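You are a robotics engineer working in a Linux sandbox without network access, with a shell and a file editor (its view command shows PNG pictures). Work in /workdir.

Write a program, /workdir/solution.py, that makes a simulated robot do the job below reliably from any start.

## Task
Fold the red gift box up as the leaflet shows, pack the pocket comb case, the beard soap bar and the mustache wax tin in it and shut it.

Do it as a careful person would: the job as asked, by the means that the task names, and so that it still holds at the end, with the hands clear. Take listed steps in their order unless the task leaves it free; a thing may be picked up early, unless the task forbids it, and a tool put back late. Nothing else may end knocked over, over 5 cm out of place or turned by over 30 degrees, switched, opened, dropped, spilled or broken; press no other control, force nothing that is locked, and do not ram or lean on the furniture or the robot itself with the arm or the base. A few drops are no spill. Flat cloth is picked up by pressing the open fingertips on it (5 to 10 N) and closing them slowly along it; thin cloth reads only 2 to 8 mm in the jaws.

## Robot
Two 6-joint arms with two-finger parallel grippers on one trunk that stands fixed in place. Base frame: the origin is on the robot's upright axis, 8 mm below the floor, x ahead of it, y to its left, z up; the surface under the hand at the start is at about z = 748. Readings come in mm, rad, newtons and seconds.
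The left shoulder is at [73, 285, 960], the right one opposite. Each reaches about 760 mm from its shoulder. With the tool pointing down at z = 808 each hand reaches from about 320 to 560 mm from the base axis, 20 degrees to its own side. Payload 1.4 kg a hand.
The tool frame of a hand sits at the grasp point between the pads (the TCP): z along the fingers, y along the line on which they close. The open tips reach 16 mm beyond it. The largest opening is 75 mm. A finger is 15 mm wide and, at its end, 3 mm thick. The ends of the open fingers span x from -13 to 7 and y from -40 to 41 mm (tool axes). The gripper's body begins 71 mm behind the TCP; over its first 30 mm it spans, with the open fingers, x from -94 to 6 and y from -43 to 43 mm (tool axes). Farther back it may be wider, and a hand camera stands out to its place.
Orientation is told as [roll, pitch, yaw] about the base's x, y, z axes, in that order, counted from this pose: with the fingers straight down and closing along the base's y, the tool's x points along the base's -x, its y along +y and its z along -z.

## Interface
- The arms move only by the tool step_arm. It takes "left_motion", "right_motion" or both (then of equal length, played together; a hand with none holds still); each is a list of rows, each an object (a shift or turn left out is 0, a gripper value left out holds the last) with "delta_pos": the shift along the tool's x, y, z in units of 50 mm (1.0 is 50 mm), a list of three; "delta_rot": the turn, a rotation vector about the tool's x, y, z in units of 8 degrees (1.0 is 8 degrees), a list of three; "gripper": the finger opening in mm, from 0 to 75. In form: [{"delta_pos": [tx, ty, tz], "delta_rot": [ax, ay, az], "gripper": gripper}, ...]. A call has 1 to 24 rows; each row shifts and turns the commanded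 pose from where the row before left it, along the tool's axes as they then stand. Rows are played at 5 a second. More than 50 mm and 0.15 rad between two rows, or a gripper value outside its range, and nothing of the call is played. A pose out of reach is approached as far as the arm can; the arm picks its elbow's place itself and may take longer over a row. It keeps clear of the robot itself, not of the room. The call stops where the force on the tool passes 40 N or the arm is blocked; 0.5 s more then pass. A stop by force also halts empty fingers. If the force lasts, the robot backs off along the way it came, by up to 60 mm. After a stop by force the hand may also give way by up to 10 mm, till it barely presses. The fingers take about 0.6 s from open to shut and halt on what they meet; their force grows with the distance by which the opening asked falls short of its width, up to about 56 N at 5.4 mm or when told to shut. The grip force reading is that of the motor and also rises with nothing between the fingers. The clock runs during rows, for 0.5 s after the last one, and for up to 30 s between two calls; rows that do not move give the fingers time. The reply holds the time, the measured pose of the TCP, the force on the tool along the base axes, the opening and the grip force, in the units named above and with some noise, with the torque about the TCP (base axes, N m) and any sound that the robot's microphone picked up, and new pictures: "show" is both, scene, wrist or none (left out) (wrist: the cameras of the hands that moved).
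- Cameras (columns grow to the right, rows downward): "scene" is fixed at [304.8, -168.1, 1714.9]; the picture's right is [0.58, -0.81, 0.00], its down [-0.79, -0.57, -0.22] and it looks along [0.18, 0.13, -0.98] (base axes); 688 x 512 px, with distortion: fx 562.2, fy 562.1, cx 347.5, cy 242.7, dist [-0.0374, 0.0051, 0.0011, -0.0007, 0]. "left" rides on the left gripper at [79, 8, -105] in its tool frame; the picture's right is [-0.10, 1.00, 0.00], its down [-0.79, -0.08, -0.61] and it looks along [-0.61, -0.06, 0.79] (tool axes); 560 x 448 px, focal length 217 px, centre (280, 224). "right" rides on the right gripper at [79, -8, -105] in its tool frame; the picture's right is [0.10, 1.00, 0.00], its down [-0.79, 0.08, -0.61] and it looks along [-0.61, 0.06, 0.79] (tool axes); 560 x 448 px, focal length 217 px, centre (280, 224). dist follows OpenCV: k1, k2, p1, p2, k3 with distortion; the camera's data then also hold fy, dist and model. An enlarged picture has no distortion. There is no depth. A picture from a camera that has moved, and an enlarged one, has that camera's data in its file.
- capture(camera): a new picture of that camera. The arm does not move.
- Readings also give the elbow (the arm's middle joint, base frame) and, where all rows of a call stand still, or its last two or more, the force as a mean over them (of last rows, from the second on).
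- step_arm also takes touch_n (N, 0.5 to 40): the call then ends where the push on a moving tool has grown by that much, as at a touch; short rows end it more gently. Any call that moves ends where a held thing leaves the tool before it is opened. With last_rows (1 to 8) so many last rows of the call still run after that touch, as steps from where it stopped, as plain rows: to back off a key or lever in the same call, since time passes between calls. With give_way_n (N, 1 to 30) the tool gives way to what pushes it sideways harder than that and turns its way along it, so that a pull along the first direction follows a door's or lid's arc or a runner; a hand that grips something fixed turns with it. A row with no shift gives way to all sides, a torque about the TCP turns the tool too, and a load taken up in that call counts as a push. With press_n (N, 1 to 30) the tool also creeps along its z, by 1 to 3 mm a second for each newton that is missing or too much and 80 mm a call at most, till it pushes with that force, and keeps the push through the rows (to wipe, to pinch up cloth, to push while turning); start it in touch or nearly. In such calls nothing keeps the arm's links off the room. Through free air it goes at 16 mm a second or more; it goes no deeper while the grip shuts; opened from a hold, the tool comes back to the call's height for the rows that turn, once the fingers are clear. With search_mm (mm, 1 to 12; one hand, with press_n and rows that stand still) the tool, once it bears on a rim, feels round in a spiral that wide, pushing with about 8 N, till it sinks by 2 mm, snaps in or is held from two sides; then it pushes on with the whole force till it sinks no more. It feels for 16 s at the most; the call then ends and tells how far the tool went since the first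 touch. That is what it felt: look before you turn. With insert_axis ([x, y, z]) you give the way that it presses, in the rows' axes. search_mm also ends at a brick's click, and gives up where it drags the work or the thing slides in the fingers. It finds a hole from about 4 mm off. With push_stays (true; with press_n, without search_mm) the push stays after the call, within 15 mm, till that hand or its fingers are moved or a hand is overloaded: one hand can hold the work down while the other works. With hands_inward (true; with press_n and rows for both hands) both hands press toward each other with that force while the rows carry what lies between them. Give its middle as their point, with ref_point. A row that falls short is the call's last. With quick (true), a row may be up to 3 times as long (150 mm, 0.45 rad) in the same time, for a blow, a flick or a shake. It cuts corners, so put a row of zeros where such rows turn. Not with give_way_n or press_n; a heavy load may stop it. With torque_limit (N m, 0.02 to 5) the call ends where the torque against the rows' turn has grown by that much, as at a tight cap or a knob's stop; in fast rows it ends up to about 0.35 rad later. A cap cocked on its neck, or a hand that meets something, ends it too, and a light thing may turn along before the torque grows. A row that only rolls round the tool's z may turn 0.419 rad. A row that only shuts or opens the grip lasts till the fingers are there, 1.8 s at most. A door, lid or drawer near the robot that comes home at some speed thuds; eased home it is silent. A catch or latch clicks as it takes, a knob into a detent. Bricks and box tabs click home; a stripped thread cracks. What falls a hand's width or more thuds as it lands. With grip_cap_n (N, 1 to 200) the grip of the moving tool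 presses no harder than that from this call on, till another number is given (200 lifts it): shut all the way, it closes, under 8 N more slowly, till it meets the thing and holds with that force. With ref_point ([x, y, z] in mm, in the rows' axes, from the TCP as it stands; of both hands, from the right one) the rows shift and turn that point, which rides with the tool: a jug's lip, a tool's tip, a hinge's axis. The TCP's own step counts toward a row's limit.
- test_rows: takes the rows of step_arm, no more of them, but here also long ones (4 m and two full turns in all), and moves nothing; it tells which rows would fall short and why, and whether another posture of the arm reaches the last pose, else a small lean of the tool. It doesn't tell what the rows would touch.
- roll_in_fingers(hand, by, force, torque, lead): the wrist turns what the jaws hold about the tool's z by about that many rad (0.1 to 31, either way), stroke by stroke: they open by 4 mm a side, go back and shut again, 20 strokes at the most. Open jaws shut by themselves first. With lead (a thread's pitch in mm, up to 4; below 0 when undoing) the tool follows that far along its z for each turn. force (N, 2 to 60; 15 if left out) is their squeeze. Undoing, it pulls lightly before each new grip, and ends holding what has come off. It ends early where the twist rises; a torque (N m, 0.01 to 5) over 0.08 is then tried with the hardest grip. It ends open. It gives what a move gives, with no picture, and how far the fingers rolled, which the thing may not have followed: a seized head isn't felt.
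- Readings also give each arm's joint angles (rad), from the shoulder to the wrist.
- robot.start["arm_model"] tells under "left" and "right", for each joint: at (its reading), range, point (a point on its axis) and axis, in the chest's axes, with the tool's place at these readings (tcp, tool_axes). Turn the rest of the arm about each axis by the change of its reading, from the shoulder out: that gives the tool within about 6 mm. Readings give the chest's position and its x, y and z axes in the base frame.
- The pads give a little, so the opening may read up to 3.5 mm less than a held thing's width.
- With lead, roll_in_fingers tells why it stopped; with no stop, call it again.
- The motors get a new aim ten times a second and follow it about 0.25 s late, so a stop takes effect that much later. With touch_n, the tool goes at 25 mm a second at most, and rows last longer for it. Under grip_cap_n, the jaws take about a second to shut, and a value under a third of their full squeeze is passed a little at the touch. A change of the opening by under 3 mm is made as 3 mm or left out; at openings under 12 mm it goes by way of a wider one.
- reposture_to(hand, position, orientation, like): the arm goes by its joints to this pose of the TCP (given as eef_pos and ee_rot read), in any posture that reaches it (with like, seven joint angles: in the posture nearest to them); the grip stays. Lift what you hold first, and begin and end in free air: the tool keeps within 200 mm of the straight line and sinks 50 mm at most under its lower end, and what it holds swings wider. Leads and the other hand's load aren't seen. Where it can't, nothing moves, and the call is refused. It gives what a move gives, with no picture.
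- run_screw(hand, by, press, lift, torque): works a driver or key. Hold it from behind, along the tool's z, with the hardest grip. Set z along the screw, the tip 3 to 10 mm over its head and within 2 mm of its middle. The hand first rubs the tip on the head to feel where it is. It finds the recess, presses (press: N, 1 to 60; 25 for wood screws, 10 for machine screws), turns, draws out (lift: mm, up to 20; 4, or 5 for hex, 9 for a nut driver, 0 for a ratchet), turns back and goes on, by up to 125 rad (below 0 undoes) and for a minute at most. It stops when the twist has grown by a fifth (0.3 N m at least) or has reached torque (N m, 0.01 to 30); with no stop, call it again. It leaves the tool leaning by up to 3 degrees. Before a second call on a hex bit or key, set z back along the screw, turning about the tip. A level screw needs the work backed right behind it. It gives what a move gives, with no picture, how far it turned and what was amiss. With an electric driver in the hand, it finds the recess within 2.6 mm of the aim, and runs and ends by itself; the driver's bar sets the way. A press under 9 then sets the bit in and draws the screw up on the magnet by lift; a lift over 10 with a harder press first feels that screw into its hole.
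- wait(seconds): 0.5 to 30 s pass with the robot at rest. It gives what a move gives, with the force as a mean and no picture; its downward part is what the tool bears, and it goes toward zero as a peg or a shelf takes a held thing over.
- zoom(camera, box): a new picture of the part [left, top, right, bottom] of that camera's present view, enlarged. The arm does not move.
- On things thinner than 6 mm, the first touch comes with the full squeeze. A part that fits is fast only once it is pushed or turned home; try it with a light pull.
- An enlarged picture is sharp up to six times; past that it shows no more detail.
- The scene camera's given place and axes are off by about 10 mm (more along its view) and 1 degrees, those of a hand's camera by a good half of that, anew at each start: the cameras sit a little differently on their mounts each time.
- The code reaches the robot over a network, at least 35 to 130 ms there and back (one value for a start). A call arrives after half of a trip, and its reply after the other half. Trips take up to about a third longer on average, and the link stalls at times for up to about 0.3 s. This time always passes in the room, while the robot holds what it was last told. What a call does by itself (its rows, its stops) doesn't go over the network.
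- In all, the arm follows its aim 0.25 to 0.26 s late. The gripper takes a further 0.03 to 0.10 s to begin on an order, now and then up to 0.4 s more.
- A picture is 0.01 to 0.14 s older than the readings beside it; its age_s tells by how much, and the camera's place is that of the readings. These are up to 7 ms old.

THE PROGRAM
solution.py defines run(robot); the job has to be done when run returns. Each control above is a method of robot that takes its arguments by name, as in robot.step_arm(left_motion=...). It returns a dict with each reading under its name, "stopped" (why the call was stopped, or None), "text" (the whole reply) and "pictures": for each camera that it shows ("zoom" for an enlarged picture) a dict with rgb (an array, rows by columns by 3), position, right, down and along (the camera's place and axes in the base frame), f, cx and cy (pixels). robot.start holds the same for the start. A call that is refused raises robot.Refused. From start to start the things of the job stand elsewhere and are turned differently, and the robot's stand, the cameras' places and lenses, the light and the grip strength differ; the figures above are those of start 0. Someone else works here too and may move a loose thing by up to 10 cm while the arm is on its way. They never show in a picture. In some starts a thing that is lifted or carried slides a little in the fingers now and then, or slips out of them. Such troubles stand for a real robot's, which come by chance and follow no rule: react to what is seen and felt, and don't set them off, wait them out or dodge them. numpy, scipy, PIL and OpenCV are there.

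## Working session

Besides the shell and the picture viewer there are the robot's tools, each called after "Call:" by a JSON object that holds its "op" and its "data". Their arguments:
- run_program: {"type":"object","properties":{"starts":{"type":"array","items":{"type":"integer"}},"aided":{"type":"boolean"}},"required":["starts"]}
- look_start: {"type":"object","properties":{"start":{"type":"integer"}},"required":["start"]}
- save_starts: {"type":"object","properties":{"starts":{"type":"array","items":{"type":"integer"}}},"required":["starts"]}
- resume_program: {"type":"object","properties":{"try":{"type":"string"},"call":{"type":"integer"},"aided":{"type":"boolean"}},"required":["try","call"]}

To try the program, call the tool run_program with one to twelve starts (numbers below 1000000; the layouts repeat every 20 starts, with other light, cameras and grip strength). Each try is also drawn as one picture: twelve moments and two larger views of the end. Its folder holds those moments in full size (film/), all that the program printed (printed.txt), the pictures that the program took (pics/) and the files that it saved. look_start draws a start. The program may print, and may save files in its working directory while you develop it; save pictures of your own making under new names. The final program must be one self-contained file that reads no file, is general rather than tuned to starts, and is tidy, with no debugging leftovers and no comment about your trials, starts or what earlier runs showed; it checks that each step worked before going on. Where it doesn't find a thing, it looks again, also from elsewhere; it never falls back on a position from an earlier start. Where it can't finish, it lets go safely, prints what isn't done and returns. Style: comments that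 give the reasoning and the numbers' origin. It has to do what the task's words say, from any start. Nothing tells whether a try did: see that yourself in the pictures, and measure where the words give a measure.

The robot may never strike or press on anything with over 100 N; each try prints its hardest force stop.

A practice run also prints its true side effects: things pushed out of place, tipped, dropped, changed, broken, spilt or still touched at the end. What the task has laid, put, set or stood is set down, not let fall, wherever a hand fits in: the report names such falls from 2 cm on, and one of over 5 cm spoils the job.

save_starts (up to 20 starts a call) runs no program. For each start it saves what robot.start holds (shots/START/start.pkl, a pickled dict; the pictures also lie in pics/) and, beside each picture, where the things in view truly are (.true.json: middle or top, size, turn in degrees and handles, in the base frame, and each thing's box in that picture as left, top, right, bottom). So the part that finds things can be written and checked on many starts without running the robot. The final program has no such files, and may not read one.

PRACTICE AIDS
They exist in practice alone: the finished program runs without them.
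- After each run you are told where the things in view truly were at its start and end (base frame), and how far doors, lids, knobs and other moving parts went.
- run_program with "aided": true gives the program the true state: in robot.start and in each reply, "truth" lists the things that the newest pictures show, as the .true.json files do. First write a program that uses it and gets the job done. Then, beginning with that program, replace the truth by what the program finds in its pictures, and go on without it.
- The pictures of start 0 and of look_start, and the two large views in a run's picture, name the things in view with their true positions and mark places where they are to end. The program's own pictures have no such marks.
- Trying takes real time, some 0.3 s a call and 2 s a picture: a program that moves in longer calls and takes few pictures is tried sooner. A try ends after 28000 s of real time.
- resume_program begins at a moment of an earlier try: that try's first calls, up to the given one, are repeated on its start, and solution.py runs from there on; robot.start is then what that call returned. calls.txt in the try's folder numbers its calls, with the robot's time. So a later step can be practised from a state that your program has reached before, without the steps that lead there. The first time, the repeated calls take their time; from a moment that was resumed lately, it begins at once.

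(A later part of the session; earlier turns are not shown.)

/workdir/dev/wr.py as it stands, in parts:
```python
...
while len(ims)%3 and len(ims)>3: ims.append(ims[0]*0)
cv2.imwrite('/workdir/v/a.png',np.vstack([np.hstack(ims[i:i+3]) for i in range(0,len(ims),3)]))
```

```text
truly, at the end (base frame, mm): red gift box middle [383.0, 5.0, 746.0], turned -93.0 degrees; red gift box inside top [387.0, 5.0, 747.0], turned -93.0 degrees; mustache wax tin middle [401.0, 47.0, 756.0], turned 120.0 degrees; red gift box left wall top middle [387.0, 91.0, 804.0], turned to 96.3 degrees (shut 90.0, open 0.0); red gift box right wall top middle [379.0, -81.0, 804.0], turned to 92.6 degrees (shut 90.0, open 0.0); red gift box left front ear middle [356.0, 92.0, 774.0], turned to 89.6 degrees (shut 90.0, open 0.0); red gift box right front ear middle [347.0, -79.0, 774.0], turned to 89.5 degrees (shut 90.0, open 0.0); red gift box left outer wall middle [388.0, 93.0, 775.0], turned to 89.6 degrees (shut 90.0, open 0.0); red gift box right outer wall middle [379.0, -83.0, 775.0], turned to 89.6 degrees (shut 90.0, open 0.0); red gift box left lid wing middle [386.0, 85.0, 780.0], turned to 89.1 degrees (shut 90.0, open 0.0); red gift box left inner wall middle [387.0, 89.0, 775.0], turned to 83.6 degrees (shut 90.0, open 0.0); red gift box right inner wall middle [379.0, -79.0, 775.0], turned to 87.3 degrees (shut 90.0, open 0.0); red gift box right lid wing middle [378.0, -74.0, 780.0], turned to 91.7 degrees (shut 90.0, open 0.0); red gift box right back ear middle [410.0, -83.0, 773.0], turned to 89.5 degrees (shut 90.0, open 0.0); red gift box left back ear middle [418.0, 89.0, 773.0], turned to 89.9 degrees (shut 90.0, open 0.0); red gift box lid middle [383.0, 5.0, 802.0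], turned to 91.0 degrees (shut 90.0, open 0.0)
truly, parts that move: red gift box left back ear turns from 90 (shut) to 0 (open) degrees: 0 at the start, -27.6 to 165.5 on the way, 89.9 at the end; red gift box left lid wing turns from 90 (shut) to 0 (open) degrees: 0 at the start, -0.2 to 150.6 on the way, 89.1 at the end; red gift box left inner wall turns from 90 (shut) to 0 (open) degrees: 0 at the start, 0 to 98.2 on the way, 83.6 at the end; red gift box left wall top turns from 90 (shut) to 0 (open) degrees: 0 at the start, -1 to 102.5 on the way, 96.3 at the end; red gift box lid turns from 90 (shut) to 0 (open) degrees: -0 at the start, -5.2 to 91 on the way, 91 at the end; red gift box left outer wall turns from 90 (shut) to 0 (open) degrees: -0 at the start, -0 to 90.6 on the way, 89.6 at the end; red gift box tuck flap turns from 90 (shut) to 0 (open) degrees: -0 at the start, -0.7 to 130.6 on the way, 88.6 at the end; red gift box right lid wing turns from 90 (shut) to 0 (open) degrees: 0 at the start, 0 to 155.1 on the way, 91.7 at the end
move the soap bar aside: the soap bar had to be drawn within reach
The box is folded, packed and shut.

start 105: the program ran to its end; ended at 1860 s after 1133 calls; force stops 0; side effects: none; picture: runs/127_start105/film.png
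truly, at the start (base frame, mm): red gift box middle [305.0, -30.0, 750.0], turned -110.0 degrees; pocket comb case middle [344.0, -309.0, 757.0], turned -39.0 degrees; red gift box inside top [309.0, -31.0, 751.0], turned -110.0 degrees; beard soap bar middle [491.0, -230.0, 759.0], turned -38.0 degrees; mustache wax tin middle [349.0, 317.0, 758.0], turned 9.0 degrees; red gift box left front ear middle [264.0, 102.0, 750.0], turned to -0.0 degrees (shut 90.0, open 0.0); red gift box front wall middle [226.0, -2.0, 750.0], turned to 0.0 degrees (shut 90.0, open 0.0); red gift box left outer wall middle [345.0, 81.0, 750.0], turned to -0.0 degrees (shut 90.0, open 0.0); red gift box left wall top middle [355.0, 110.0, 750.0], turned to 0.0 degrees (shut 90.0, open 0.0); red gift box left inner wall middle [366.0, 139.0, 750.0], turned to 0.0 degrees (shut 90.0, open 0.0); red gift box left back ear middle [421.0, 46.0, 750.0], turned to 0.0 degrees (shut 90.0, open 0.0); red gift box back wall middle [385.0, -59.0, 750.0], turned to -0.0 degrees (shut 90.0, open 0.0); red gift box right wall top middle [255.0, -170.0, 750.0], turned to 0.0 degrees (shut 90.0, open 0.0); red gift box right inner wall middle [245.0, -199.0, 750.0], turned to 0.0 degrees (shut 90.0, open 0.0); red gift box right outer wall middle [266.0, -141.0, 750.0], turned to -0.0 degrees (shut 90.0, open 0.0); red gift box right front ear middle [190.0, -106.0, 750.0], turned to -0.0 degrees (shut 90.0, open 0.0)
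truly, at the end (base frame, mm): red gift box middle [396.0, 7.0, 750.0], turned -90.0 degrees; red gift box inside top [400.0, 7.0, 751.0], turned -90.0 degrees; beard soap bar middle [423.0, -26.0, 761.0], turned 91.0 degrees; mustache wax tin middle [422.0, 51.0, 760.0], turned 68.0 degrees; red gift box left wall top middle [396.0, 93.0, 808.0], turned to 96.2 degrees (shut 90.0, open 0.0); red gift box right wall top middle [396.0, -79.0, 808.0], turned to 96.1 degrees (shut 90.0, open 0.0); red gift box left front ear middle [364.0, 93.0, 778.0], turned to 89.6 degrees (shut 90.0, open 0.0); red gift box left outer wall middle [396.0, 95.0, 780.0], turned to 89.6 degrees (shut 90.0, open 0.0); red gift box left inner wall middle [396.0, 91.0, 779.0], turned to 84.0 degrees (shut 90.0, open 0.0); red gift box left lid wing middle [395.0, 86.0, 785.0], turned to 93.3 degrees (shut 90.0, open 0.0); red gift box right outer wall middle [396.0, -82.0, 780.0], turned to 89.6 degrees (shut 90.0, open 0.0); red gift box right lid wing middle [395.0, -74.0, 785.0], turned to 89.1 degrees (shut 90.0, open 0.0); red gift box left back ear middle [427.0, 93.0, 777.0], turned to 89.9 degrees (shut 90.0, open 0.0); red gift box right back ear middle [427.0, -79.0, 777.0], turned to 89.5 degrees (shut 90.0, open 0.0); red gift box lid middle [396.0, 7.0, 806.0], turned to 91.0 degrees (shut 90.0, open 0.0); red gift box front wall middle [340.0, 7.0, 779.0], turned to 89.2 degrees (shut 90.0, open 0.0)
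truly, parts that move: red gift box left front ear turns from 90 (shut) to 0 (open) degrees: -0 at the start, -28.4 to 156 on the way, 89.6 at the end; red gift box front wall turns from 90 (shut) to 0 (open) degrees: 0 at the start, 0 to 153.2 on the way, 89.2 at the end; red gift box left outer wall turns from 90 (shut) to 0 (open) degrees: -0 at the start, -0 to 90.5 on the way, 89.6 at the end; red gift box left wall top turns from 90 (shut) to 0 (open) degrees: 0 at the start, -0.5 to 103 on the way, 96.2 at the end; red gift box left inner wall turns from 90 (shut) to 0 (open) degrees: 0 at the start, 0 to 111.6 on the way, 84 at the end; red gift box left back ear turns from 90 (shut) to 0 (open) degrees: 0 at the start, -30.3 to 161.3 on the way, 89.9 at the end; red gift box back wall turns from 90 (shut) to 0 (open) degrees: -0 at the start, -0 to 153.3 on the way, 91.2 at the end; red gift box right wall top turns from 90 (shut) to 0 (open) degrees: 0 at the start, -0.2 to 103.5 on the way, 96.1 at the end
The box is folded, packed and shut.

start 106: the program ran to its end; ended at 1876 s after 1086 calls; force stops 0; side effects: none; picture: runs/127_start106/film.png
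truly, at the start (base frame, mm): red gift box middle [292.0, -52.0, 738.0], turned -46.0 degrees; pocket comb case middle [551.0, -173.0, 745.0], turned 141.0 degrees; red gift box inside top [295.0, -49.0, 739.0], turned -46.0 degrees; beard soap bar middle [529.0, -365.0, 747.0], turned -5.0 degrees; mustache wax tin middle [248.0, 356.0, 746.0], turned -156.0 degrees; red gift box right front ear middle [309.0, -190.0, 738.0], turned to -0.0 degrees (shut 90.0, open 0.0); red gift box left back ear middle [276.0, 85.0, 738.0], turned to 0.0 degrees (shut 90.0, open 0.0); red gift box left lid wing middle [345.0, 139.0, 738.0], turned to 0.0 degrees (shut 90.0, open 0.0); red gift box right wall top middle [396.0, -159.0, 738.0], turned to 0.0 degrees (shut 90.0, open 0.0); red gift box right outer wall middle [374.0, -137.0, 738.0], turned to -0.0 degrees (shut 90.0, open 0.0); red gift box right inner wall middle [417.0, -182.0, 738.0], turned to 0.0 degrees (shut 90.0, open 0.0); red gift box back wall middle [354.0, 7.0, 738.0], turned to -0.0 degrees (shut 90.0, open 0.0); red gift box lid middle [414.0, 65.0, 738.0], turned to -0.0 degrees (shut 90.0, open 0.0); red gift box left outer wall middle [211.0, 33.0, 738.0], turned to -0.0 degrees (shut 90.0, open 0.0); red gift box right back ear middle [429.0, -74.0, 738.0], turned to 0.0 degrees (shut 90.0, open 0.0); red gift box front wall middle [231.0, -111.0, 738.0], turned to 0.0 degrees (shut 90.0, open 0.0)
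truly, at the end (base frame, mm): red gift box middle [404.0, 11.0, 738.0], turned -94.0 degrees; pocket comb case middle [376.0, -6.0, 747.0], turned -82.0 degrees; red gift box inside top [408.0, 11.0, 739.0], turned -94.0 degrees; beard soap bar middle [428.0, -21.0, 749.0], turned 88.0 degrees; red gift box left wall top middle [410.0, 97.0, 796.0], turned to 96.1 degrees (shut 90.0, open 0.0); red gift box right wall top middle [398.0, -75.0, 796.0], turned to 95.6 degrees (shut 90.0, open 0.0); red gift box left lid wing middle [407.0, 91.0, 781.0], turned to 90.7 degrees (shut 90.0, open 0.0); red gift box left outer wall middle [410.0, 100.0, 767.0], turned to 89.6 degrees (shut 90.0, open 0.0); red gift box left inner wall middle [409.0, 95.0, 767.0], turned to 83.5 degrees (shut 90.0, open 0.0); red gift box right lid wing middle [397.0, -67.0, 781.0], turned to 94.0 degrees (shut 90.0, open 0.0); red gift box right outer wall middle [398.0, -77.0, 767.0], turned to 89.6 degrees (shut 90.0, open 0.0); red gift box right inner wall middle [398.0, -72.0, 767.0], turned to 84.3 degrees (shut 90.0, open 0.0); red gift box left back ear middle [441.0, 95.0, 766.0], turned to 89.5 degrees (shut 90.0, open 0.0); red gift box right back ear middle [430.0, -77.0, 766.0], turned to 89.5 degrees (shut 90.0, open 0.0); red gift box tuck flap middle [351.0, 15.0, 782.0], turned to 94.4 degrees (shut 90.0, open 0.0); red gift box lid middle [406.0, 11.0, 802.0], turned to 84.3 degrees (shut 90.0, open 0.0)
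truly, parts that move: red gift box right front ear turns from 90 (shut) to 0 (open) degrees: -0 at the start, -35.3 to 157.1 on the way, 89.5 at the end; red gift box left back ear turns from 90 (shut) to 0 (open) degrees: 0 at the start, -27.6 to 158.7 on the way, 89.5 at the end; red gift box left lid wing turns from 90 (shut) to 0 (open) degrees: 0 at the start, -0.2 to 153.5 on the way, 90.7 at the end; red gift box right wall top turns from 90 (shut) to 0 (open) degrees: 0 at the start, -0.2 to 103.3 on the way, 95.6 at the end; red gift box right outer wall turns from 90 (shut) to 0 (open) degrees: -0 at the start, -1.1 to 90.5 on the way, 89.6 at the end; red gift box right inner wall turns from 90 (shut) to 0 (open) degrees: 0 at the start, 0 to 109.7 on the way, 84.3 at the end; red gift box back wall turns from 90 (shut) to 0 (open) degrees: -0 at the start, -0 to 152.5 on the way, 89.5 at the end; red gift box lid turns from 90 (shut) to 0 (open) degrees: -0 at the start, -4.1 to 86.1 on the way, 84.3 at the end
pack the comb case: the comb case had to be drawn within reach
The box is folded, packed and shut.

start 107: the program ran to its end; ended at 1931 s after 1087 calls; force stops 0; side effects: none; picture: runs/127_start107/film.png
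truly, at the start (base frame, mm): red gift box middle [339.0, 69.0, 737.0], turned -112.0 degrees; pocket comb case middle [513.0, -251.0, 744.0], turned -8.0 degrees; red gift box inside top [342.0, 67.0, 738.0], turned -112.0 degrees; beard soap bar middle [342.0, -277.0, 746.0], turned -62.0 degrees; mustache wax tin middle [469.0, 218.0, 747.0], turned -138.0 degrees; red gift box right back ear middle [374.0, -65.0, 737.0], turned to 0.0 degrees (shut 90.0, open 0.0); red gift box right inner wall middle [270.0, -98.0, 737.0], turned to -0.0 degrees (shut 90.0, open 0.0); red gift box right wall top middle [282.0, -69.0, 737.0], turned to -0.0 degrees (shut 90.0, open 0.0); red gift box right lid wing middle [458.0, -90.0, 737.0], turned to 0.0 degrees (shut 90.0, open 0.0); red gift box right outer wall middle [294.0, -40.0, 737.0], turned to -0.0 degrees (shut 90.0, open 0.0); red gift box front wall middle [260.0, 101.0, 737.0], turned to -0.0 degrees (shut 90.0, open 0.0); red gift box right front ear middle [219.0, -2.0, 737.0], turned to -0.0 degrees (shut 90.0, open 0.0); red gift box left front ear middle [304.0, 203.0, 737.0], turned to -0.0 degrees (shut 90.0, open 0.0); red gift box back wall middle [417.0, 36.0, 737.0], turned to 0.0 degrees (shut 90.0, open 0.0); red gift box lid middle [495.0, 4.0, 737.0], turned to -0.0 degrees (shut 90.0, open 0.0); red gift box left outer wall middle [383.0, 177.0, 737.0], turned to -0.0 degrees (shut 90.0, open 0.0)
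truly, at the end (base frame, mm): red gift box middle [392.0, 1.0, 737.0], turned -92.0 degrees; pocket comb case middle [363.0, -14.0, 746.0], turned 88.0 degrees; red gift box inside top [396.0, 1.0, 738.0], turned -92.0 degrees; mustache wax tin middle [413.0, 43.0, 747.0], turned -49.0 degrees; red gift box left wall top middle [394.0, 87.0, 795.0], turned to 96.2 degrees (shut 90.0, open 0.0); red gift box right wall top middle [389.0, -85.0, 795.0], turned to 95.7 degrees (shut 90.0, open 0.0); red gift box left front ear middle [362.0, 88.0, 765.0], turned to 89.6 degrees (shut 90.0, open 0.0); red gift box left outer wall middle [394.0, 89.0, 767.0], turned to 89.6 degrees (shut 90.0, open 0.0); red gift box left inner wall middle [394.0, 85.0, 766.0], turned to 84.0 degrees (shut 90.0, open 0.0); red gift box left lid wing middle [393.0, 80.0, 772.0], turned to 91.9 degrees (shut 90.0, open 0.0); red gift box right outer wall middle [389.0, -88.0, 767.0], turned to 89.6 degrees (shut 90.0, open 0.0); red gift box right lid wing middle [389.0, -78.0, 772.0], turned to 91.4 degrees (shut 90.0, open 0.0); red gift box right inner wall middle [389.0, -83.0, 766.0], turned to 84.1 degrees (shut 90.0, open 0.0); red gift box left back ear middle [425.0, 86.0, 764.0], turned to 89.8 degrees (shut 90.0, open 0.0); red gift box right back ear middle [420.0, -86.0, 764.0], turned to 89.5 degrees (shut 90.0, open 0.0); red gift box lid middle [392.0, 1.0, 793.0], turned to 91.0 degrees (shut 90.0, open 0.0)
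truly, parts that move: red gift box right back ear turns from 90 (shut) to 0 (open) degrees: 0 at the start, -28.4 to 158.4 on the way, 89.5 at the end; red gift box right inner wall turns from 90 (shut) to 0 (open) degrees: -0 at the start, -0.4 to 106.5 on the way, 84.1 at the end; red gift box right wall top turns from 90 (shut) to 0 (open) degrees: -0 at the start, -0.5 to 103.4 on the way, 95.7 at the end; red gift box right lid wing turns from 90 (shut) to 0 (open) degrees: 0 at the start, -1.3 to 154.6 on the way, 91.4 at the end; red gift box right outer wall turns from 90 (shut) to 0 (open) degrees: -0 at the start, -1.3 to 90.5 on the way, 89.6 at the end; red gift box front wall turns from 90 (shut) to 0 (open) degrees: -0 at the start, -0 to 153.2 on the way, 89.3 at the end; red gift box right front ear turns from 90 (shut) to 0 (open) degrees: -0 at the start, -30.6 to 156.7 on the way, 89.5 at the end; red gift box left front ear turns from 90 (shut) to 0 (open) degrees: -0 at the start, -28.1 to 156.9 on the way, 89.6 at the end
The box is folded, packed and shut.

start 108: the program ran to its end; ended at 66 s after 34 calls; force stops 0; side effects: none; picture: runs/127_start108/film.png
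truly, at the start (base frame, mm): red gift box middle [429.0, -61.0, 743.0], turned -110.0 degrees; pocket comb case middle [557.0, -470.0, 750.0], turned -111.0 degrees; red gift box inside top [433.0, -62.0, 744.0], turned -110.0 degrees; beard soap bar middle [263.0, -482.0, 752.0], turned 108.0 degrees; mustache wax tin middle [470.0, 219.0, 751.0], turned 149.0 degrees; red gift box front wall middle [349.0, -33.0, 743.0], turned to 0.0 degrees (shut 90.0, open 0.0); red gift box left front ear middle [387.0, 71.0, 743.0], turned to -0.0 degrees (shut 90.0, open 0.0); red gift box right front ear middle [313.0, -137.0, 743.0], turned to -0.0 degrees (shut 90.0, open 0.0); red gift box left outer wall middle [468.0, 50.0, 743.0], turned to -0.0 degrees (shut 90.0, open 0.0); red gift box right inner wall middle [369.0, -230.0, 743.0], turned to 0.0 degrees (shut 90.0, open 0.0); red gift box left wall top middle [479.0, 79.0, 743.0], turned to 0.0 degrees (shut 90.0, open 0.0); red gift box right wall top middle [379.0, -201.0, 743.0], turned to 0.0 degrees (shut 90.0, open 0.0); red gift box left inner wall middle [489.0, 108.0, 743.0], turned to 0.0 degrees (shut 90.0, open 0.0); red gift box right outer wall middle [390.0, -172.0, 743.0], turned to -0.0 degrees (shut 90.0, open 0.0); red gift box right back ear middle [470.0, -193.0, 743.0], turned to 0.0 degrees (shut 90.0, open 0.0); red gift box back wall middle [509.0, -90.0, 743.0], turned to -0.0 degrees (shut 90.0, open 0.0)
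truly, at the end (base frame, mm): red gift box middle [429.0, -61.0, 743.0], turned -110.0 degrees; pocket comb case middle [557.0, -470.0, 750.0], turned -111.0 degrees; red gift box inside top [433.0, -62.0, 744.0], turned -110.0 degrees; beard soap bar middle [263.0, -482.0, 752.0], turned 108.0 degrees; mustache wax tin middle [470.0, 219.0, 751.0], turned 149.0 degrees; red gift box right inner wall middle [369.0, -230.0, 743.0], turned to 0.0 degrees (shut 90.0, open 0.0); red gift box right wall top middle [379.0, -201.0, 743.0], turned to 0.0 degrees (shut 90.0, open 0.0); red gift box right outer wall middle [390.0, -172.0, 743.0], turned to -0.0 degrees (shut 90.0, open 0.0); red gift box right front ear middle [313.0, -137.0, 743.0], turned to -0.0 degrees (shut 90.0, open 0.0); red gift box right back ear middle [470.0, -193.0, 743.0], turned to 0.0 degrees (shut 90.0, open 0.0); red gift box left front ear middle [387.0, 71.0, 743.0], turned to -0.0 degrees (shut 90.0, open 0.0); red gift box front wall middle [349.0, -33.0, 743.0], turned to 0.0 degrees (shut 90.0, open 0.0); red gift box right lid wing middle [555.0, -214.0, 743.0], turned to 0.0 degrees (shut 90.0, open 0.0); red gift box left inner wall middle [489.0, 108.0, 743.0], turned to 0.0 degrees (shut 90.0, open 0.0); red gift box back wall middle [509.0, -90.0, 743.0], turned to -0.0 degrees (shut 90.0, open 0.0); red gift box left wall top middle [479.0, 79.0, 743.0], turned to 0.0 degrees (shut 90.0, open 0.0)
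truly, parts that move: red gift box front wall turns from 90 (shut) to 0 (open) degrees: 0 at the start, 0 to 0 on the way, 0 at the end; red gift box left front ear turns from 90 (shut) to 0 (open) degrees: -0 at the start, -0 to -0 on the way, -0 at the end; red gift box right front ear turns from 90 (shut) to 0 (open) degrees: -0 at the start, -0 to -0 on the way, -0 at the end; red gift box left outer wall turns from 90 (shut) to 0 (open) degrees: -0 at the start, -0 to -0 on the way, -0 at the end; red gift box right inner wall turns from 90 (shut) to 0 (open) degrees: 0 at the start, 0 to 0 on the way, 0 at the end; red gift box left wall top turns from 90 (shut) to 0 (open) degrees: 0 at the start, 0 to 0 on the way, 0 at the end; red gift box right wall top turns from 90 (shut) to 0 (open) degrees: 0 at the start, 0 to 0 on the way, 0 at the end; red gift box left inner wall turns from 90 (shut) to 0 (open) degrees: 0 at the start, 0 to 0 on the way, 0 at the end
Stopped: the right hand cannot reach [ 110.  -50. 1010.].  Not done: calibrate, clear table, lift back wall, lift front wall, stand long walls, fold ears, fold left side, fold right side, pack things, make room for flaps, fold flaps, shut lid

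start 109: the program ran to its end; ended at 1983 s after 1229 calls; force stops 0; side effects: none; picture: runs/127_start109/film.png
truly, at the start (base frame, mm): red gift box middle [417.0, 44.0, 736.0], turned -138.0 degrees; pocket comb case middle [534.0, -263.0, 743.0], turned 2.0 degrees; red gift box inside top [420.0, 41.0, 737.0], turned -138.0 degrees; beard soap bar middle [413.0, -228.0, 744.0], turned 131.0 degrees; mustache wax tin middle [418.0, 331.0, 744.0], turned 18.0 degrees; red gift box right front ear middle [279.0, 33.0, 736.0], turned to -0.0 degrees (shut 90.0, open 0.0); red gift box right inner wall middle [283.0, -76.0, 736.0], turned to 0.0 degrees (shut 90.0, open 0.0); red gift box right wall top middle [306.0, -55.0, 736.0], turned to 0.0 degrees (shut 90.0, open 0.0); red gift box right back ear middle [391.0, -92.0, 736.0], turned to 0.0 degrees (shut 90.0, open 0.0); red gift box right outer wall middle [330.0, -34.0, 736.0], turned to -0.0 degrees (shut 90.0, open 0.0); red gift box front wall middle [361.0, 107.0, 736.0], turned to 0.0 degrees (shut 90.0, open 0.0); red gift box right lid wing middle [455.0, -151.0, 736.0], turned to 0.0 degrees (shut 90.0, open 0.0); red gift box back wall middle [474.0, -20.0, 736.0], turned to -0.0 degrees (shut 90.0, open 0.0); red gift box left front ear middle [444.0, 180.0, 736.0], turned to -0.0 degrees (shut 90.0, open 0.0); red gift box lid middle [530.0, -82.0, 736.0], turned to -0.0 degrees (shut 90.0, open 0.0); red gift box left outer wall middle [505.0, 122.0, 736.0], turned to -0.0 degrees (shut 90.0, open 0.0)
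truly, at the end (base frame, mm): red gift box middle [384.0, 0.0, 736.0], turned -92.0 degrees; pocket comb case middle [366.0, -16.0, 745.0], turned 80.0 degrees; red gift box inside top [388.0, 0.0, 737.0], turned -92.0 degrees; beard soap bar middle [407.0, -36.0, 746.0], turned -94.0 degrees; mustache wax tin middle [414.0, 44.0, 746.0], turned 83.0 degrees; red gift box right wall top middle [381.0, -86.0, 794.0], turned to 95.5 degrees (shut 90.0, open 0.0); red gift box left wall top middle [386.0, 86.0, 794.0], turned to 96.3 degrees (shut 90.0, open 0.0); red gift box right front ear middle [349.0, -85.0, 764.0], turned to 89.5 degrees (shut 90.0, open 0.0); red gift box left front ear middle [355.0, 87.0, 764.0], turned to 89.6 degrees (shut 90.0, open 0.0); red gift box right outer wall middle [381.0, -89.0, 765.0], turned to 89.6 degrees (shut 90.0, open 0.0); red gift box left outer wall middle [386.0, 88.0, 765.0], turned to 89.6 degrees (shut 90.0, open 0.0); red gift box right lid wing middle [380.0, -80.0, 770.0], turned to 90.2 degrees (shut 90.0, open 0.0); red gift box right inner wall middle [381.0, -84.0, 765.0], turned to 84.2 degrees (shut 90.0, open 0.0); red gift box left lid wing middle [385.0, 79.0, 770.0], turned to 92.3 degrees (shut 90.0, open 0.0); red gift box left inner wall middle [386.0, 84.0, 765.0], turned to 83.8 degrees (shut 90.0, open 0.0); red gift box right back ear middle [412.0, -87.0, 763.0], turned to 89.5 degrees (shut 90.0, open 0.0)
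truly, parts that move: red gift box right front ear turns from 90 (shut) to 0 (open) degrees: -0 at the start, -32.1 to 155.4 on the way, 89.5 at the end; red gift box right inner wall turns from 90 (shut) to 0 (open) degrees: 0 at the start, -0.4 to 108.4 on the way, 84.2 at the end; red gift box right wall top turns from 90 (shut) to 0 (open) degrees: 0 at the start, -0.5 to 103.1 on the way, 95.5 at the end; red gift box right back ear turns from 90 (shut) to 0 (open) degrees: 0 at the start, -30.1 to 160.9 on the way, 89.5 at the end; red gift box right outer wall turns from 90 (shut) to 0 (open) degrees: -0 at the start, -1.1 to 90.5 on the way, 89.6 at the end; red gift box front wall turns from 90 (shut) to 0 (open) degrees: 0 at the start, 0 to 153.6 on the way, 89.3 at the end; red gift box right lid wing turns from 90 (shut) to 0 (open) degrees: 0 at the start, -1.4 to 152.6 on the way, 90.2 at the end; red gift box back wall turns from 90 (shut) to 0 (open) degrees: -0 at the start, -0 to 152.6 on the way, 91.1 at the end
move the soap bar aside: stopped in row 9 (right hand): the held thing left the tool; the commanded pose is now the measured one
The box is folded, packed and shut.

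start 111: the program ran to its end; ended at 1855 s after 1142 calls; force stops 0; side effects: none; picture: runs/127_start111/film.png
truly, at the start (base frame, mm): red gift box middle [309.0, -145.0, 731.0], turned -131.0 degrees; pocket comb case middle [465.0, -308.0, 740.0], turned -64.0 degrees; red gift box inside top [312.0, -147.0, 732.0], turned -131.0 degrees; beard soap bar middle [317.0, -315.0, 742.0], turned 86.0 degrees; mustache wax tin middle [392.0, 194.0, 739.0], turned 111.0 degrees; red gift box left front ear middle [319.0, -6.0, 731.0], turned to -0.0 degrees (shut 90.0, open 0.0); red gift box front wall middle [245.0, -89.0, 731.0], turned to 0.0 degrees (shut 90.0, open 0.0); red gift box right back ear middle [299.0, -283.0, 731.0], turned to -0.0 degrees (shut 90.0, open 0.0); red gift box left outer wall middle [386.0, -56.0, 731.0], turned to -0.0 degrees (shut 90.0, open 0.0); red gift box right wall top middle [211.0, -257.0, 731.0], turned to 0.0 degrees (shut 90.0, open 0.0); red gift box right inner wall middle [191.0, -280.0, 731.0], turned to 0.0 degrees (shut 90.0, open 0.0); red gift box right outer wall middle [232.0, -233.0, 731.0], turned to 0.0 degrees (shut 90.0, open 0.0); red gift box left wall top middle [407.0, -32.0, 731.0], turned to -0.0 degrees (shut 90.0, open 0.0); red gift box left inner wall middle [427.0, -9.0, 731.0], turned to -0.0 degrees (shut 90.0, open 0.0); red gift box right lid wing middle [371.0, -333.0, 731.0], turned to -0.0 degrees (shut 90.0, open 0.0); red gift box right front ear middle [174.0, -173.0, 731.0], turned to 0.0 degrees (shut 90.0, open 0.0)
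truly, at the end (base frame, mm): red gift box middle [388.0, 1.0, 731.0], turned -90.0 degrees; pocket comb case middle [360.0, -11.0, 740.0], turned 86.0 degrees; red gift box inside top [392.0, 1.0, 732.0], turned -90.0 degrees; mustache wax tin middle [410.0, 43.0, 741.0], turned -155.0 degrees; red gift box left wall top middle [388.0, 88.0, 789.0], turned to 95.6 degrees (shut 90.0, open 0.0); red gift box right wall top middle [388.0, -85.0, 789.0], turned to 95.9 degrees (shut 90.0, open 0.0); red gift box left front ear middle [356.0, 87.0, 759.0], turned to 89.5 degrees (shut 90.0, open 0.0); red gift box left outer wall middle [388.0, 90.0, 760.0], turned to 89.6 degrees (shut 90.0, open 0.0); red gift box right outer wall middle [388.0, -87.0, 760.0], turned to 89.6 degrees (shut 90.0, open 0.0); red gift box left inner wall middle [388.0, 85.0, 760.0], turned to 83.6 degrees (shut 90.0, open 0.0); red gift box left lid wing middle [387.0, 80.0, 765.0], turned to 93.4 degrees (shut 90.0, open 0.0); red gift box right lid wing middle [388.0, -79.0, 765.0], turned to 90.0 degrees (shut 90.0, open 0.0); red gift box left back ear middle [419.0, 87.0, 758.0], turned to 89.5 degrees (shut 90.0, open 0.0); red gift box lid middle [388.0, 1.0, 787.0], turned to 91.1 degrees (shut 90.0, open 0.0); red gift box front wall middle [332.0, 1.0, 760.0], turned to 89.3 degrees (shut 90.0, open 0.0); red gift box tuck flap middle [334.0, 1.0, 759.0], turned to 88.4 degrees (shut 90.0, open 0.0)
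truly, parts that move: red gift box left front ear turns from 90 (shut) to 0 (open) degrees: -0 at the start, -34 to 157.6 on the way, 89.5 at the end; red gift box front wall turns from 90 (shut) to 0 (open) degrees: 0 at the start, 0 to 153.9 on the way, 89.3 at the end; red gift box right back ear turns from 90 (shut) to 0 (open) degrees: -0 at the start, -27.6 to 157.5 on the way, 89.5 at the end; red gift box left outer wall turns from 90 (shut) to 0 (open) degrees: -0 at the start, -0.4 to 90.5 on the way, 89.6 at the end; red gift box right wall top turns from 90 (shut) to 0 (open) degrees: 0 at the start, -0.5 to 103.3 on the way, 95.9 at the end; red gift box right inner wall turns from 90 (shut) to 0 (open) degrees: 0 at the start, -0.5 to 108.9 on the way, 84 at the end; red gift box right outer wall turns from 90 (shut) to 0 (open) degrees: 0 at the start, -1.4 to 90.5 on the way, 89.6 at the end; red gift box left wall top turns from 90 (shut) to 0 (open) degrees: -0 at the start, -0.2 to 99.2 on the way, 95.6 at the end
The box is folded, packed and shut.

start 112: the program ran to its end; ended at 1951 s after 1124 calls; force stops 0; side effects: none; picture: runs/127_start112/film.png
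truly, at the start (base frame, mm): red gift box middle [315.0, -67.0, 743.0], turned -98.0 degrees; pocket comb case middle [261.0, -257.0, 752.0], turned -108.0 degrees; red gift box inside top [319.0, -68.0, 744.0], turned -98.0 degrees; beard soap bar middle [401.0, -245.0, 752.0], turned 18.0 degrees; mustache wax tin middle [325.0, 319.0, 751.0], turned -61.0 degrees; red gift box left wall top middle [335.0, 80.0, 743.0], turned to 0.0 degrees (shut 90.0, open 0.0); red gift box left inner wall middle [340.0, 111.0, 743.0], turned to 0.0 degrees (shut 90.0, open 0.0); red gift box left outer wall middle [331.0, 49.0, 743.0], turned to -0.0 degrees (shut 90.0, open 0.0); red gift box left front ear middle [247.0, 54.0, 743.0], turned to -0.0 degrees (shut 90.0, open 0.0); red gift box right inner wall middle [290.0, -245.0, 743.0], turned to -0.0 degrees (shut 90.0, open 0.0); red gift box right wall top middle [294.0, -214.0, 743.0], turned to -0.0 degrees (shut 90.0, open 0.0); red gift box left back ear middle [413.0, 31.0, 743.0], turned to 0.0 degrees (shut 90.0, open 0.0); red gift box right outer wall middle [299.0, -183.0, 743.0], turned to -0.0 degrees (shut 90.0, open 0.0); red gift box right back ear middle [382.0, -188.0, 743.0], turned to 0.0 degrees (shut 90.0, open 0.0); red gift box right front ear middle [217.0, -165.0, 743.0], turned to -0.0 degrees (shut 90.0, open 0.0); red gift box front wall middle [231.0, -55.0, 743.0], turned to 0.0 degrees (shut 90.0, open 0.0)
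truly, at the end (base frame, mm): red gift box middle [386.0, -2.0, 743.0], turned -89.0 degrees; red gift box inside top [390.0, -2.0, 744.0], turned -89.0 degrees; mustache wax tin middle [414.0, 47.0, 753.0], turned 0.0 degrees; red gift box left wall top middle [385.0, 84.0, 801.0], turned to 96.3 degrees (shut 90.0, open 0.0); red gift box right wall top middle [387.0, -88.0, 801.0], turned to 94.6 degrees (shut 90.0, open 0.0); red gift box left front ear middle [354.0, 84.0, 771.0], turned to 89.5 degrees (shut 90.0, open 0.0); red gift box left outer wall middle [385.0, 86.0, 772.0], turned to 89.6 degrees (shut 90.0, open 0.0); red gift box left inner wall middle [385.0, 82.0, 772.0], turned to 83.7 degrees (shut 90.0, open 0.0); red gift box left lid wing middle [384.0, 77.0, 777.0], turned to 92.1 degrees (shut 90.0, open 0.0); red gift box right outer wall middle [387.0, -91.0, 772.0], turned to 89.6 degrees (shut 90.0, open 0.0); red gift box right lid wing middle [386.0, -82.0, 777.0], turned to 90.1 degrees (shut 90.0, open 0.0); red gift box left back ear middle [416.0, 84.0, 770.0], turned to 89.5 degrees (shut 90.0, open 0.0); red gift box right back ear middle [418.0, -88.0, 770.0], turned to 89.5 degrees (shut 90.0, open 0.0); red gift box lid middle [386.0, -2.0, 799.0], turned to 91.0 degrees (shut 90.0, open 0.0); red gift box front wall middle [330.0, -3.0, 772.0], turned to 89.2 degrees (shut 90.0, open 0.0); red gift box tuck flap middle [332.0, -3.0, 771.0], turned to 88.6 degrees (shut 90.0, open 0.0)
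truly, parts that move: red gift box left wall top turns from 90 (shut) to 0 (open) degrees: 0 at the start, -1.2 to 99.1 on the way, 96.3 at the end; red gift box left inner wall turns from 90 (shut) to 0 (open) degrees: 0 at the start, 0 to 108.6 on the way, 83.7 at the end; red gift box left outer wall turns from 90 (shut) to 0 (open) degrees: -0 at the start, -0 to 90.5 on the way, 89.6 at the end; red gift box left front ear turns from 90 (shut) to 0 (open) degrees: -0 at the start, -27.5 to 157.6 on the way, 89.5 at the end; red gift box right inner wall turns from 90 (shut) to 0 (open) degrees: -0 at the start, -0 to 109 on the way, 84.6 at the end; red gift box right wall top turns from 90 (shut) to 0 (open) degrees: -0 at the start, -0.2 to 97 on the way, 94.6 at the end; red gift box left back ear turns from 90 (shut) to 0 (open) degrees: 0 at the start, -27.6 to 158.8 on the way, 89.5 at the end; red gift box right outer wall turns from 90 (shut) to 0 (open) degrees: -0 at the start, -1.4 to 90.5 on the way, 89.6 at the end
The box is folded, packed and shut.

start 115: the program ran to its end; ended at 2080 s after 1191 calls; force stops 0; side effects: none; picture: runs/127_start115/film.png
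truly, at the start (base frame, mm): red gift box middle [421.0, 48.0, 743.0], turned 8.0 degrees; pocket comb case middle [533.0, -148.0, 750.0], turned 154.0 degrees; red gift box inside top [420.0, 52.0, 744.0], turned 8.0 degrees; beard soap bar middle [408.0, -253.0, 751.0], turned -169.0 degrees; mustache wax tin middle [220.0, 203.0, 751.0], turned 91.0 degrees; red gift box left back ear middle [300.0, 115.0, 743.0], turned to 0.0 degrees (shut 90.0, open 0.0); red gift box left outer wall middle [304.0, 32.0, 743.0], turned to -0.0 degrees (shut 90.0, open 0.0); red gift box left lid wing middle [296.0, 203.0, 743.0], turned to 0.0 degrees (shut 90.0, open 0.0); red gift box left wall top middle [273.0, 27.0, 743.0], turned to 0.0 degrees (shut 90.0, open 0.0); red gift box back wall middle [409.0, 132.0, 743.0], turned to -0.0 degrees (shut 90.0, open 0.0); red gift box left inner wall middle [243.0, 23.0, 743.0], turned to 0.0 degrees (shut 90.0, open 0.0); red gift box lid middle [397.0, 215.0, 743.0], turned to -0.0 degrees (shut 90.0, open 0.0); red gift box left front ear middle [323.0, -50.0, 743.0], turned to -0.0 degrees (shut 90.0, open 0.0); red gift box front wall middle [433.0, -36.0, 743.0], turned to 0.0 degrees (shut 90.0, open 0.0); red gift box tuck flap middle [386.0, 295.0, 743.0], turned to -0.0 degrees (shut 90.0, open 0.0); red gift box right back ear middle [519.0, 146.0, 743.0], turned to 0.0 degrees (shut 90.0, open 0.0)
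truly, at the end (base frame, mm): red gift box middle [398.0, -2.0, 743.0], turned -91.0 degrees; pocket comb case middle [383.0, -16.0, 752.0], turned -93.0 degrees; red gift box inside top [402.0, -2.0, 744.0], turned -91.0 degrees; red gift box right wall top middle [396.0, -89.0, 801.0], turned to 94.1 degrees (shut 90.0, open 0.0); red gift box left wall top middle [399.0, 84.0, 801.0], turned to 96.0 degrees (shut 90.0, open 0.0); red gift box right front ear middle [364.0, -88.0, 771.0], turned to 89.5 degrees (shut 90.0, open 0.0); red gift box left front ear middle [368.0, 84.0, 771.0], turned to 89.6 degrees (shut 90.0, open 0.0); red gift box right outer wall middle [396.0, -91.0, 772.0], turned to 89.6 degrees (shut 90.0, open 0.0); red gift box right lid wing middle [395.0, -81.0, 777.0], turned to 92.7 degrees (shut 90.0, open 0.0); red gift box left outer wall middle [400.0, 86.0, 772.0], turned to 89.6 degrees (shut 90.0, open 0.0); red gift box left lid wing middle [398.0, 77.0, 777.0], turned to 91.2 degrees (shut 90.0, open 0.0); red gift box left inner wall middle [399.0, 81.0, 772.0], turned to 83.9 degrees (shut 90.0, open 0.0); red gift box right back ear middle [427.0, -89.0, 770.0], turned to 89.5 degrees (shut 90.0, open 0.0); red gift box left back ear middle [430.0, 83.0, 770.0], turned to 89.9 degrees (shut 90.0, open 0.0); red gift box lid middle [398.0, -2.0, 799.0], turned to 91.0 degrees (shut 90.0, open 0.0); red gift box front wall middle [341.0, -1.0, 772.0], turned to 89.3 degrees (shut 90.0, open 0.0)
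truly, parts that move: red gift box left back ear turns from 90 (shut) to 0 (open) degrees: 0 at the start, -27.6 to 161.4 on the way, 89.9 at the end; red gift box left outer wall turns from 90 (shut) to 0 (open) degrees: -0 at the start, -0.1 to 90.5 on the way, 89.6 at the end; red gift box left lid wing turns from 90 (shut) to 0 (open) degrees: 0 at the start, -0.1 to 154.1 on the way, 91.2 at the end; red gift box left wall top turns from 90 (shut) to 0 (open) degrees: 0 at the start, -0.3 to 102.7 on the way, 96 at the end; red gift box back wall turns from 90 (shut) to 0 (open) degrees: -0 at the start, -0 to 152.3 on the way, 91.1 at the end; red gift box left inner wall turns from 90 (shut) to 0 (open) degrees: 0 at the start, 0 to 109.5 on the way, 83.9 at the end; red gift box lid turns from 90 (shut) to 0 (open) degrees: -0 at the start, -3.6 to 91 on the way, 91 at the end; red gift box left front ear turns from 90 (shut) to 0 (open) degrees: -0 at the start, -30.3 to 157.1 on the way, 89.6 at the end
move the wax tin aside: the wax tin had to be drawn within reach
pack the comb case: the comb case is no longer where it was
pack the comb case: the comb case had to be drawn within reach
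The box is folded, packed and shut.

start 118: the program ran to its end; ended at 2016 s after 1245 calls; force stops 0; side effects: none; picture: runs/127_start118/film.png
truly, at the start (base frame, mm): red gift box middle [400.0, -81.0, 751.0], turned -68.0 degrees; pocket comb case middle [639.0, -300.0, 758.0], turned 133.0 degrees; red gift box inside top [403.0, -79.0, 752.0], turned -68.0 degrees; beard soap bar middle [344.0, -269.0, 760.0], turned -118.0 degrees; mustache wax tin middle [498.0, 262.0, 759.0], turned 2.0 degrees; red gift box left inner wall middle [333.0, 86.0, 751.0], turned to 0.0 degrees (shut 90.0, open 0.0); red gift box left front ear middle [281.0, -9.0, 751.0], turned to -0.0 degrees (shut 90.0, open 0.0); red gift box left wall top middle [344.0, 58.0, 751.0], turned to -0.0 degrees (shut 90.0, open 0.0); red gift box left outer wall middle [356.0, 28.0, 751.0], turned to -0.0 degrees (shut 90.0, open 0.0); red gift box right front ear middle [363.0, -214.0, 751.0], turned to -0.0 degrees (shut 90.0, open 0.0); red gift box left back ear middle [436.0, 53.0, 751.0], turned to 0.0 degrees (shut 90.0, open 0.0); red gift box front wall middle [321.0, -112.0, 751.0], turned to -0.0 degrees (shut 90.0, open 0.0); red gift box right outer wall middle [443.0, -190.0, 751.0], turned to -0.0 degrees (shut 90.0, open 0.0); red gift box right wall top middle [455.0, -219.0, 751.0], turned to 0.0 degrees (shut 90.0, open 0.0); red gift box right inner wall middle [467.0, -247.0, 751.0], turned to 0.0 degrees (shut 90.0, open 0.0); red gift box back wall middle [479.0, -49.0, 751.0], turned to -0.0 degrees (shut 90.0, open 0.0)
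truly, at the end (base frame, mm): red gift box middle [386.0, 1.0, 751.0], turned -92.0 degrees; pocket comb case middle [370.0, -13.0, 760.0], turned -86.0 degrees; red gift box inside top [390.0, 1.0, 752.0], turned -92.0 degrees; red gift box right wall top middle [383.0, -85.0, 809.0], turned to 95.1 degrees (shut 90.0, open 0.0); red gift box left wall top middle [390.0, 87.0, 809.0], turned to 95.6 degrees (shut 90.0, open 0.0); red gift box left front ear middle [358.0, 88.0, 779.0], turned to 89.6 degrees (shut 90.0, open 0.0); red gift box right outer wall middle [383.0, -88.0, 780.0], turned to 89.6 degrees (shut 90.0, open 0.0); red gift box left outer wall middle [390.0, 89.0, 780.0], turned to 89.6 degrees (shut 90.0, open 0.0); red gift box right inner wall middle [383.0, -82.0, 780.0], turned to 84.2 degrees (shut 90.0, open 0.0); red gift box right lid wing middle [383.0, -78.0, 785.0], turned to 93.1 degrees (shut 90.0, open 0.0); red gift box left inner wall middle [390.0, 84.0, 780.0], turned to 83.7 degrees (shut 90.0, open 0.0); red gift box left lid wing middle [389.0, 80.0, 785.0], turned to 93.1 degrees (shut 90.0, open 0.0); red gift box right back ear middle [414.0, -86.0, 778.0], turned to 89.5 degrees (shut 90.0, open 0.0); red gift box left back ear middle [421.0, 86.0, 778.0], turned to 89.8 degrees (shut 90.0, open 0.0); red gift box lid middle [386.0, 1.0, 807.0], turned to 91.0 degrees (shut 90.0, open 0.0); red gift box front wall middle [330.0, 3.0, 780.0], turned to 89.2 degrees (shut 90.0, open 0.0)
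truly, parts that move: red gift box left inner wall turns from 90 (shut) to 0 (open) degrees: 0 at the start, 0 to 108.2 on the way, 83.7 at the end; red gift box left front ear turns from 90 (shut) to 0 (open) degrees: -0 at the start, -27.5 to 155.8 on the way, 89.6 at the end; red gift box left wall top turns from 90 (shut) to 0 (open) degrees: -0 at the start, -0.8 to 98.6 on the way, 95.6 at the end; red gift box left outer wall turns from 90 (shut) to 0 (open) degrees: -0 at the start, -0 to 90.6 on the way, 89.6 at the end; red gift box right front ear turns from 90 (shut) to 0 (open) degrees: -0 at the start, -29.3 to 155.9 on the way, 89.5 at the end; red gift box left back ear turns from 90 (shut) to 0 (open) degrees: 0 at the start, -28.4 to 161.1 on the way, 89.8 at the end; red gift box front wall turns from 90 (shut) to 0 (open) degrees: -0 at the start, -0 to 152.8 on the way, 89.2 at the end; red gift box right outer wall turns from 90 (shut) to 0 (open) degrees: -0 at the start, -0.7 to 90.5 on the way, 89.6 at the end
The box is folded, packed and shut.
```

View /workdir/runs/127_start100/film.png

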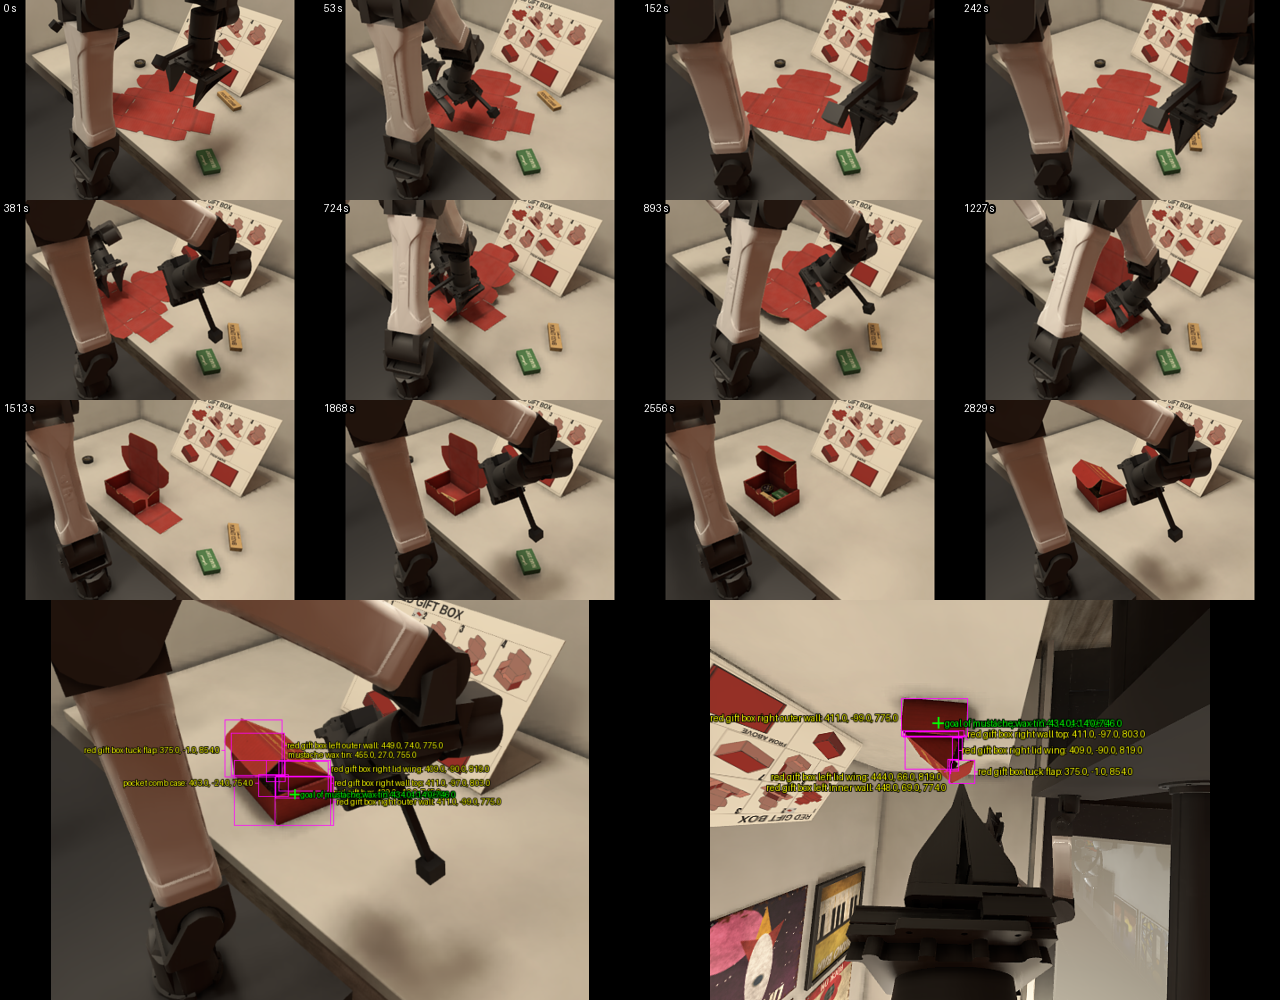

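```bash
cd /workdir/runs/127_start100; ls; ls pics | tail -45 | grep png | tr '\n' ' '; tail -5 calls.txt | cut -c1-200; echo; ls ../127_start106/pics | grep png | tail -50 | tr '\n' ' '
```

```text
calls.txt
film
film.png
pics
printed.txt
solution.py
717_zoom.png 718_zoom.png 748_zoom.png 751_zoom.png 752_zoom.png 771_zoom.png 773_zoom.png 774_zoom.png 825_zoom.png 827_zoom.png 828_zoom.png 873_zoom.png 875_zoom.png 876_zoom.png 901_zoom.png 903_zoom.png 904_zoom.png 958_zoom.png 961_zoom.png 962_zoom.png 965_zoom.png 968_zoom.png 981_zoom.png 1467 2823.7 s zoom
1468 2827.3 s step_arm
1469 2827.5 s zoom
1470 2827.6 s zoom
1471 2829.2 s step_arm

626_zoom.png 627_zoom.png 683_zoom.png 684_zoom.png 685_zoom.png 714_zoom.png 715_zoom.png 716_zoom.png 737_zoom.png 738_zoom.png 739_zoom.png 797_zoom.png 798_zoom.png 799_zoom.png 801_zoom.png 802_zoom.png 818_zoom.png 828_zoom.png 829_zoom.png 830_zoom.png 832_zoom.png 833_zoom.png 850_zoom.png 884_zoom.png 885_zoom.png 886_zoom.png 888_zoom.png 889_zoom.png 891_zoom.png 892_zoom.png 909_zoom.png 932_zoom.png 933_zoom.png 934_zoom.png 936_zoom.png 937_zoom.png 939_zoom.png 940_zoom.png 957_zoom.png 983_zoom.png 984_zoom.png 985_zoom.png 987_zoom.png 988_zoom.png 990_zoom.png 991_zoom.png 993_zoom.png 994_zoom.png 996_zoom.png 997_zoom.png 
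```

```bash
cd /workdir/src; cat > pics.py <<'E'
# python3 pics.py run first last [cols] [scene only] : contact sheet of a plain try's pictures
import sys,glob,cv2,numpy as np,json
run,a,b=sys.argv[1],int(sys.argv[2]),int(sys.argv[3]); c=int(sys.argv[4]); ims=[]
for f in sorted(glob.glob(f'/workdir/runs/{run}/pics/*_zoom.png'),key=lambda f:int(f.split('/')[-1].split('_')[0])):
    n=int(f.split('/')[-1].split('_')[0]); i=cv2.imread(f)
    if a<=n<=b and (len(sys.argv)<6 or i.shape[1]>600):
        h,w=i.shape[:2]; i=i[h//6:-h//6,w//6:-w//6] if len(sys.argv)<6 else i
        i=cv2.resize(i,(1500//c,int(1500/c*.78)),interpolation=cv2.INTER_AREA); cv2.putText(i,str(n),(3,14),0,.5,(0,255,255),1); ims.append(i)
while len(ims)%c: ims.append(ims[0]*0)
cv2.imwrite('/workdir/v/a.png',np.vstack([np.hstack(ims[i:i+c]) for i in range(0,len(ims),c)]))
E
python3 pics.py 127_start100 1290 1471 6; grep -c zoom ../runs/127_start100/calls.txt; grep zoom ../runs/127_start100/calls.txt | awk '{printf "%s ",$1}'
```

```text
203
3 5 37 39 41 44 46 49 52 56 59 63 65 68 71 79 100 102 103 106 109 113 115 119 136 138 139 142 145 161 163 164 178 180 181 238 240 241 267 269 270 289 291 292 315 317 318 344 346 347 407 409 410 436 438 439 463 465 466 484 486 487 506 508 509 531 533 534 559 561 562 585 587 588 610 612 613 636 638 639 656 658 659 689 691 692 711 713 714 763 765 766 810 812 813 838 840 841 894 896 897 900 903 916 954 956 957 960 963 964 966 967 979 981 982 985 988 989 991 992 995 998 1014 1041 1043 1044 1047 1049 1051 1052 1054 1055 1057 1058 1060 1061 1064 1067 1083 1096 1098 1099 1102 1104 1106 1121 1147 1149 1150 1153 1155 1158 1161 1162 1164 1165 1186 1188 1189 1192 1195 1196 1198 1199 1202 1204 1206 1207 1209 1210 1212 1213 1215 1216 1219 1221 1238 1240 1241 1258 1260 1261 1292 1294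 1295 1321 1323 1324 1350 1352 1353 1379 1381 1382 1410 1412 1413 1440 1442 1443 1467 1469 1470 
```

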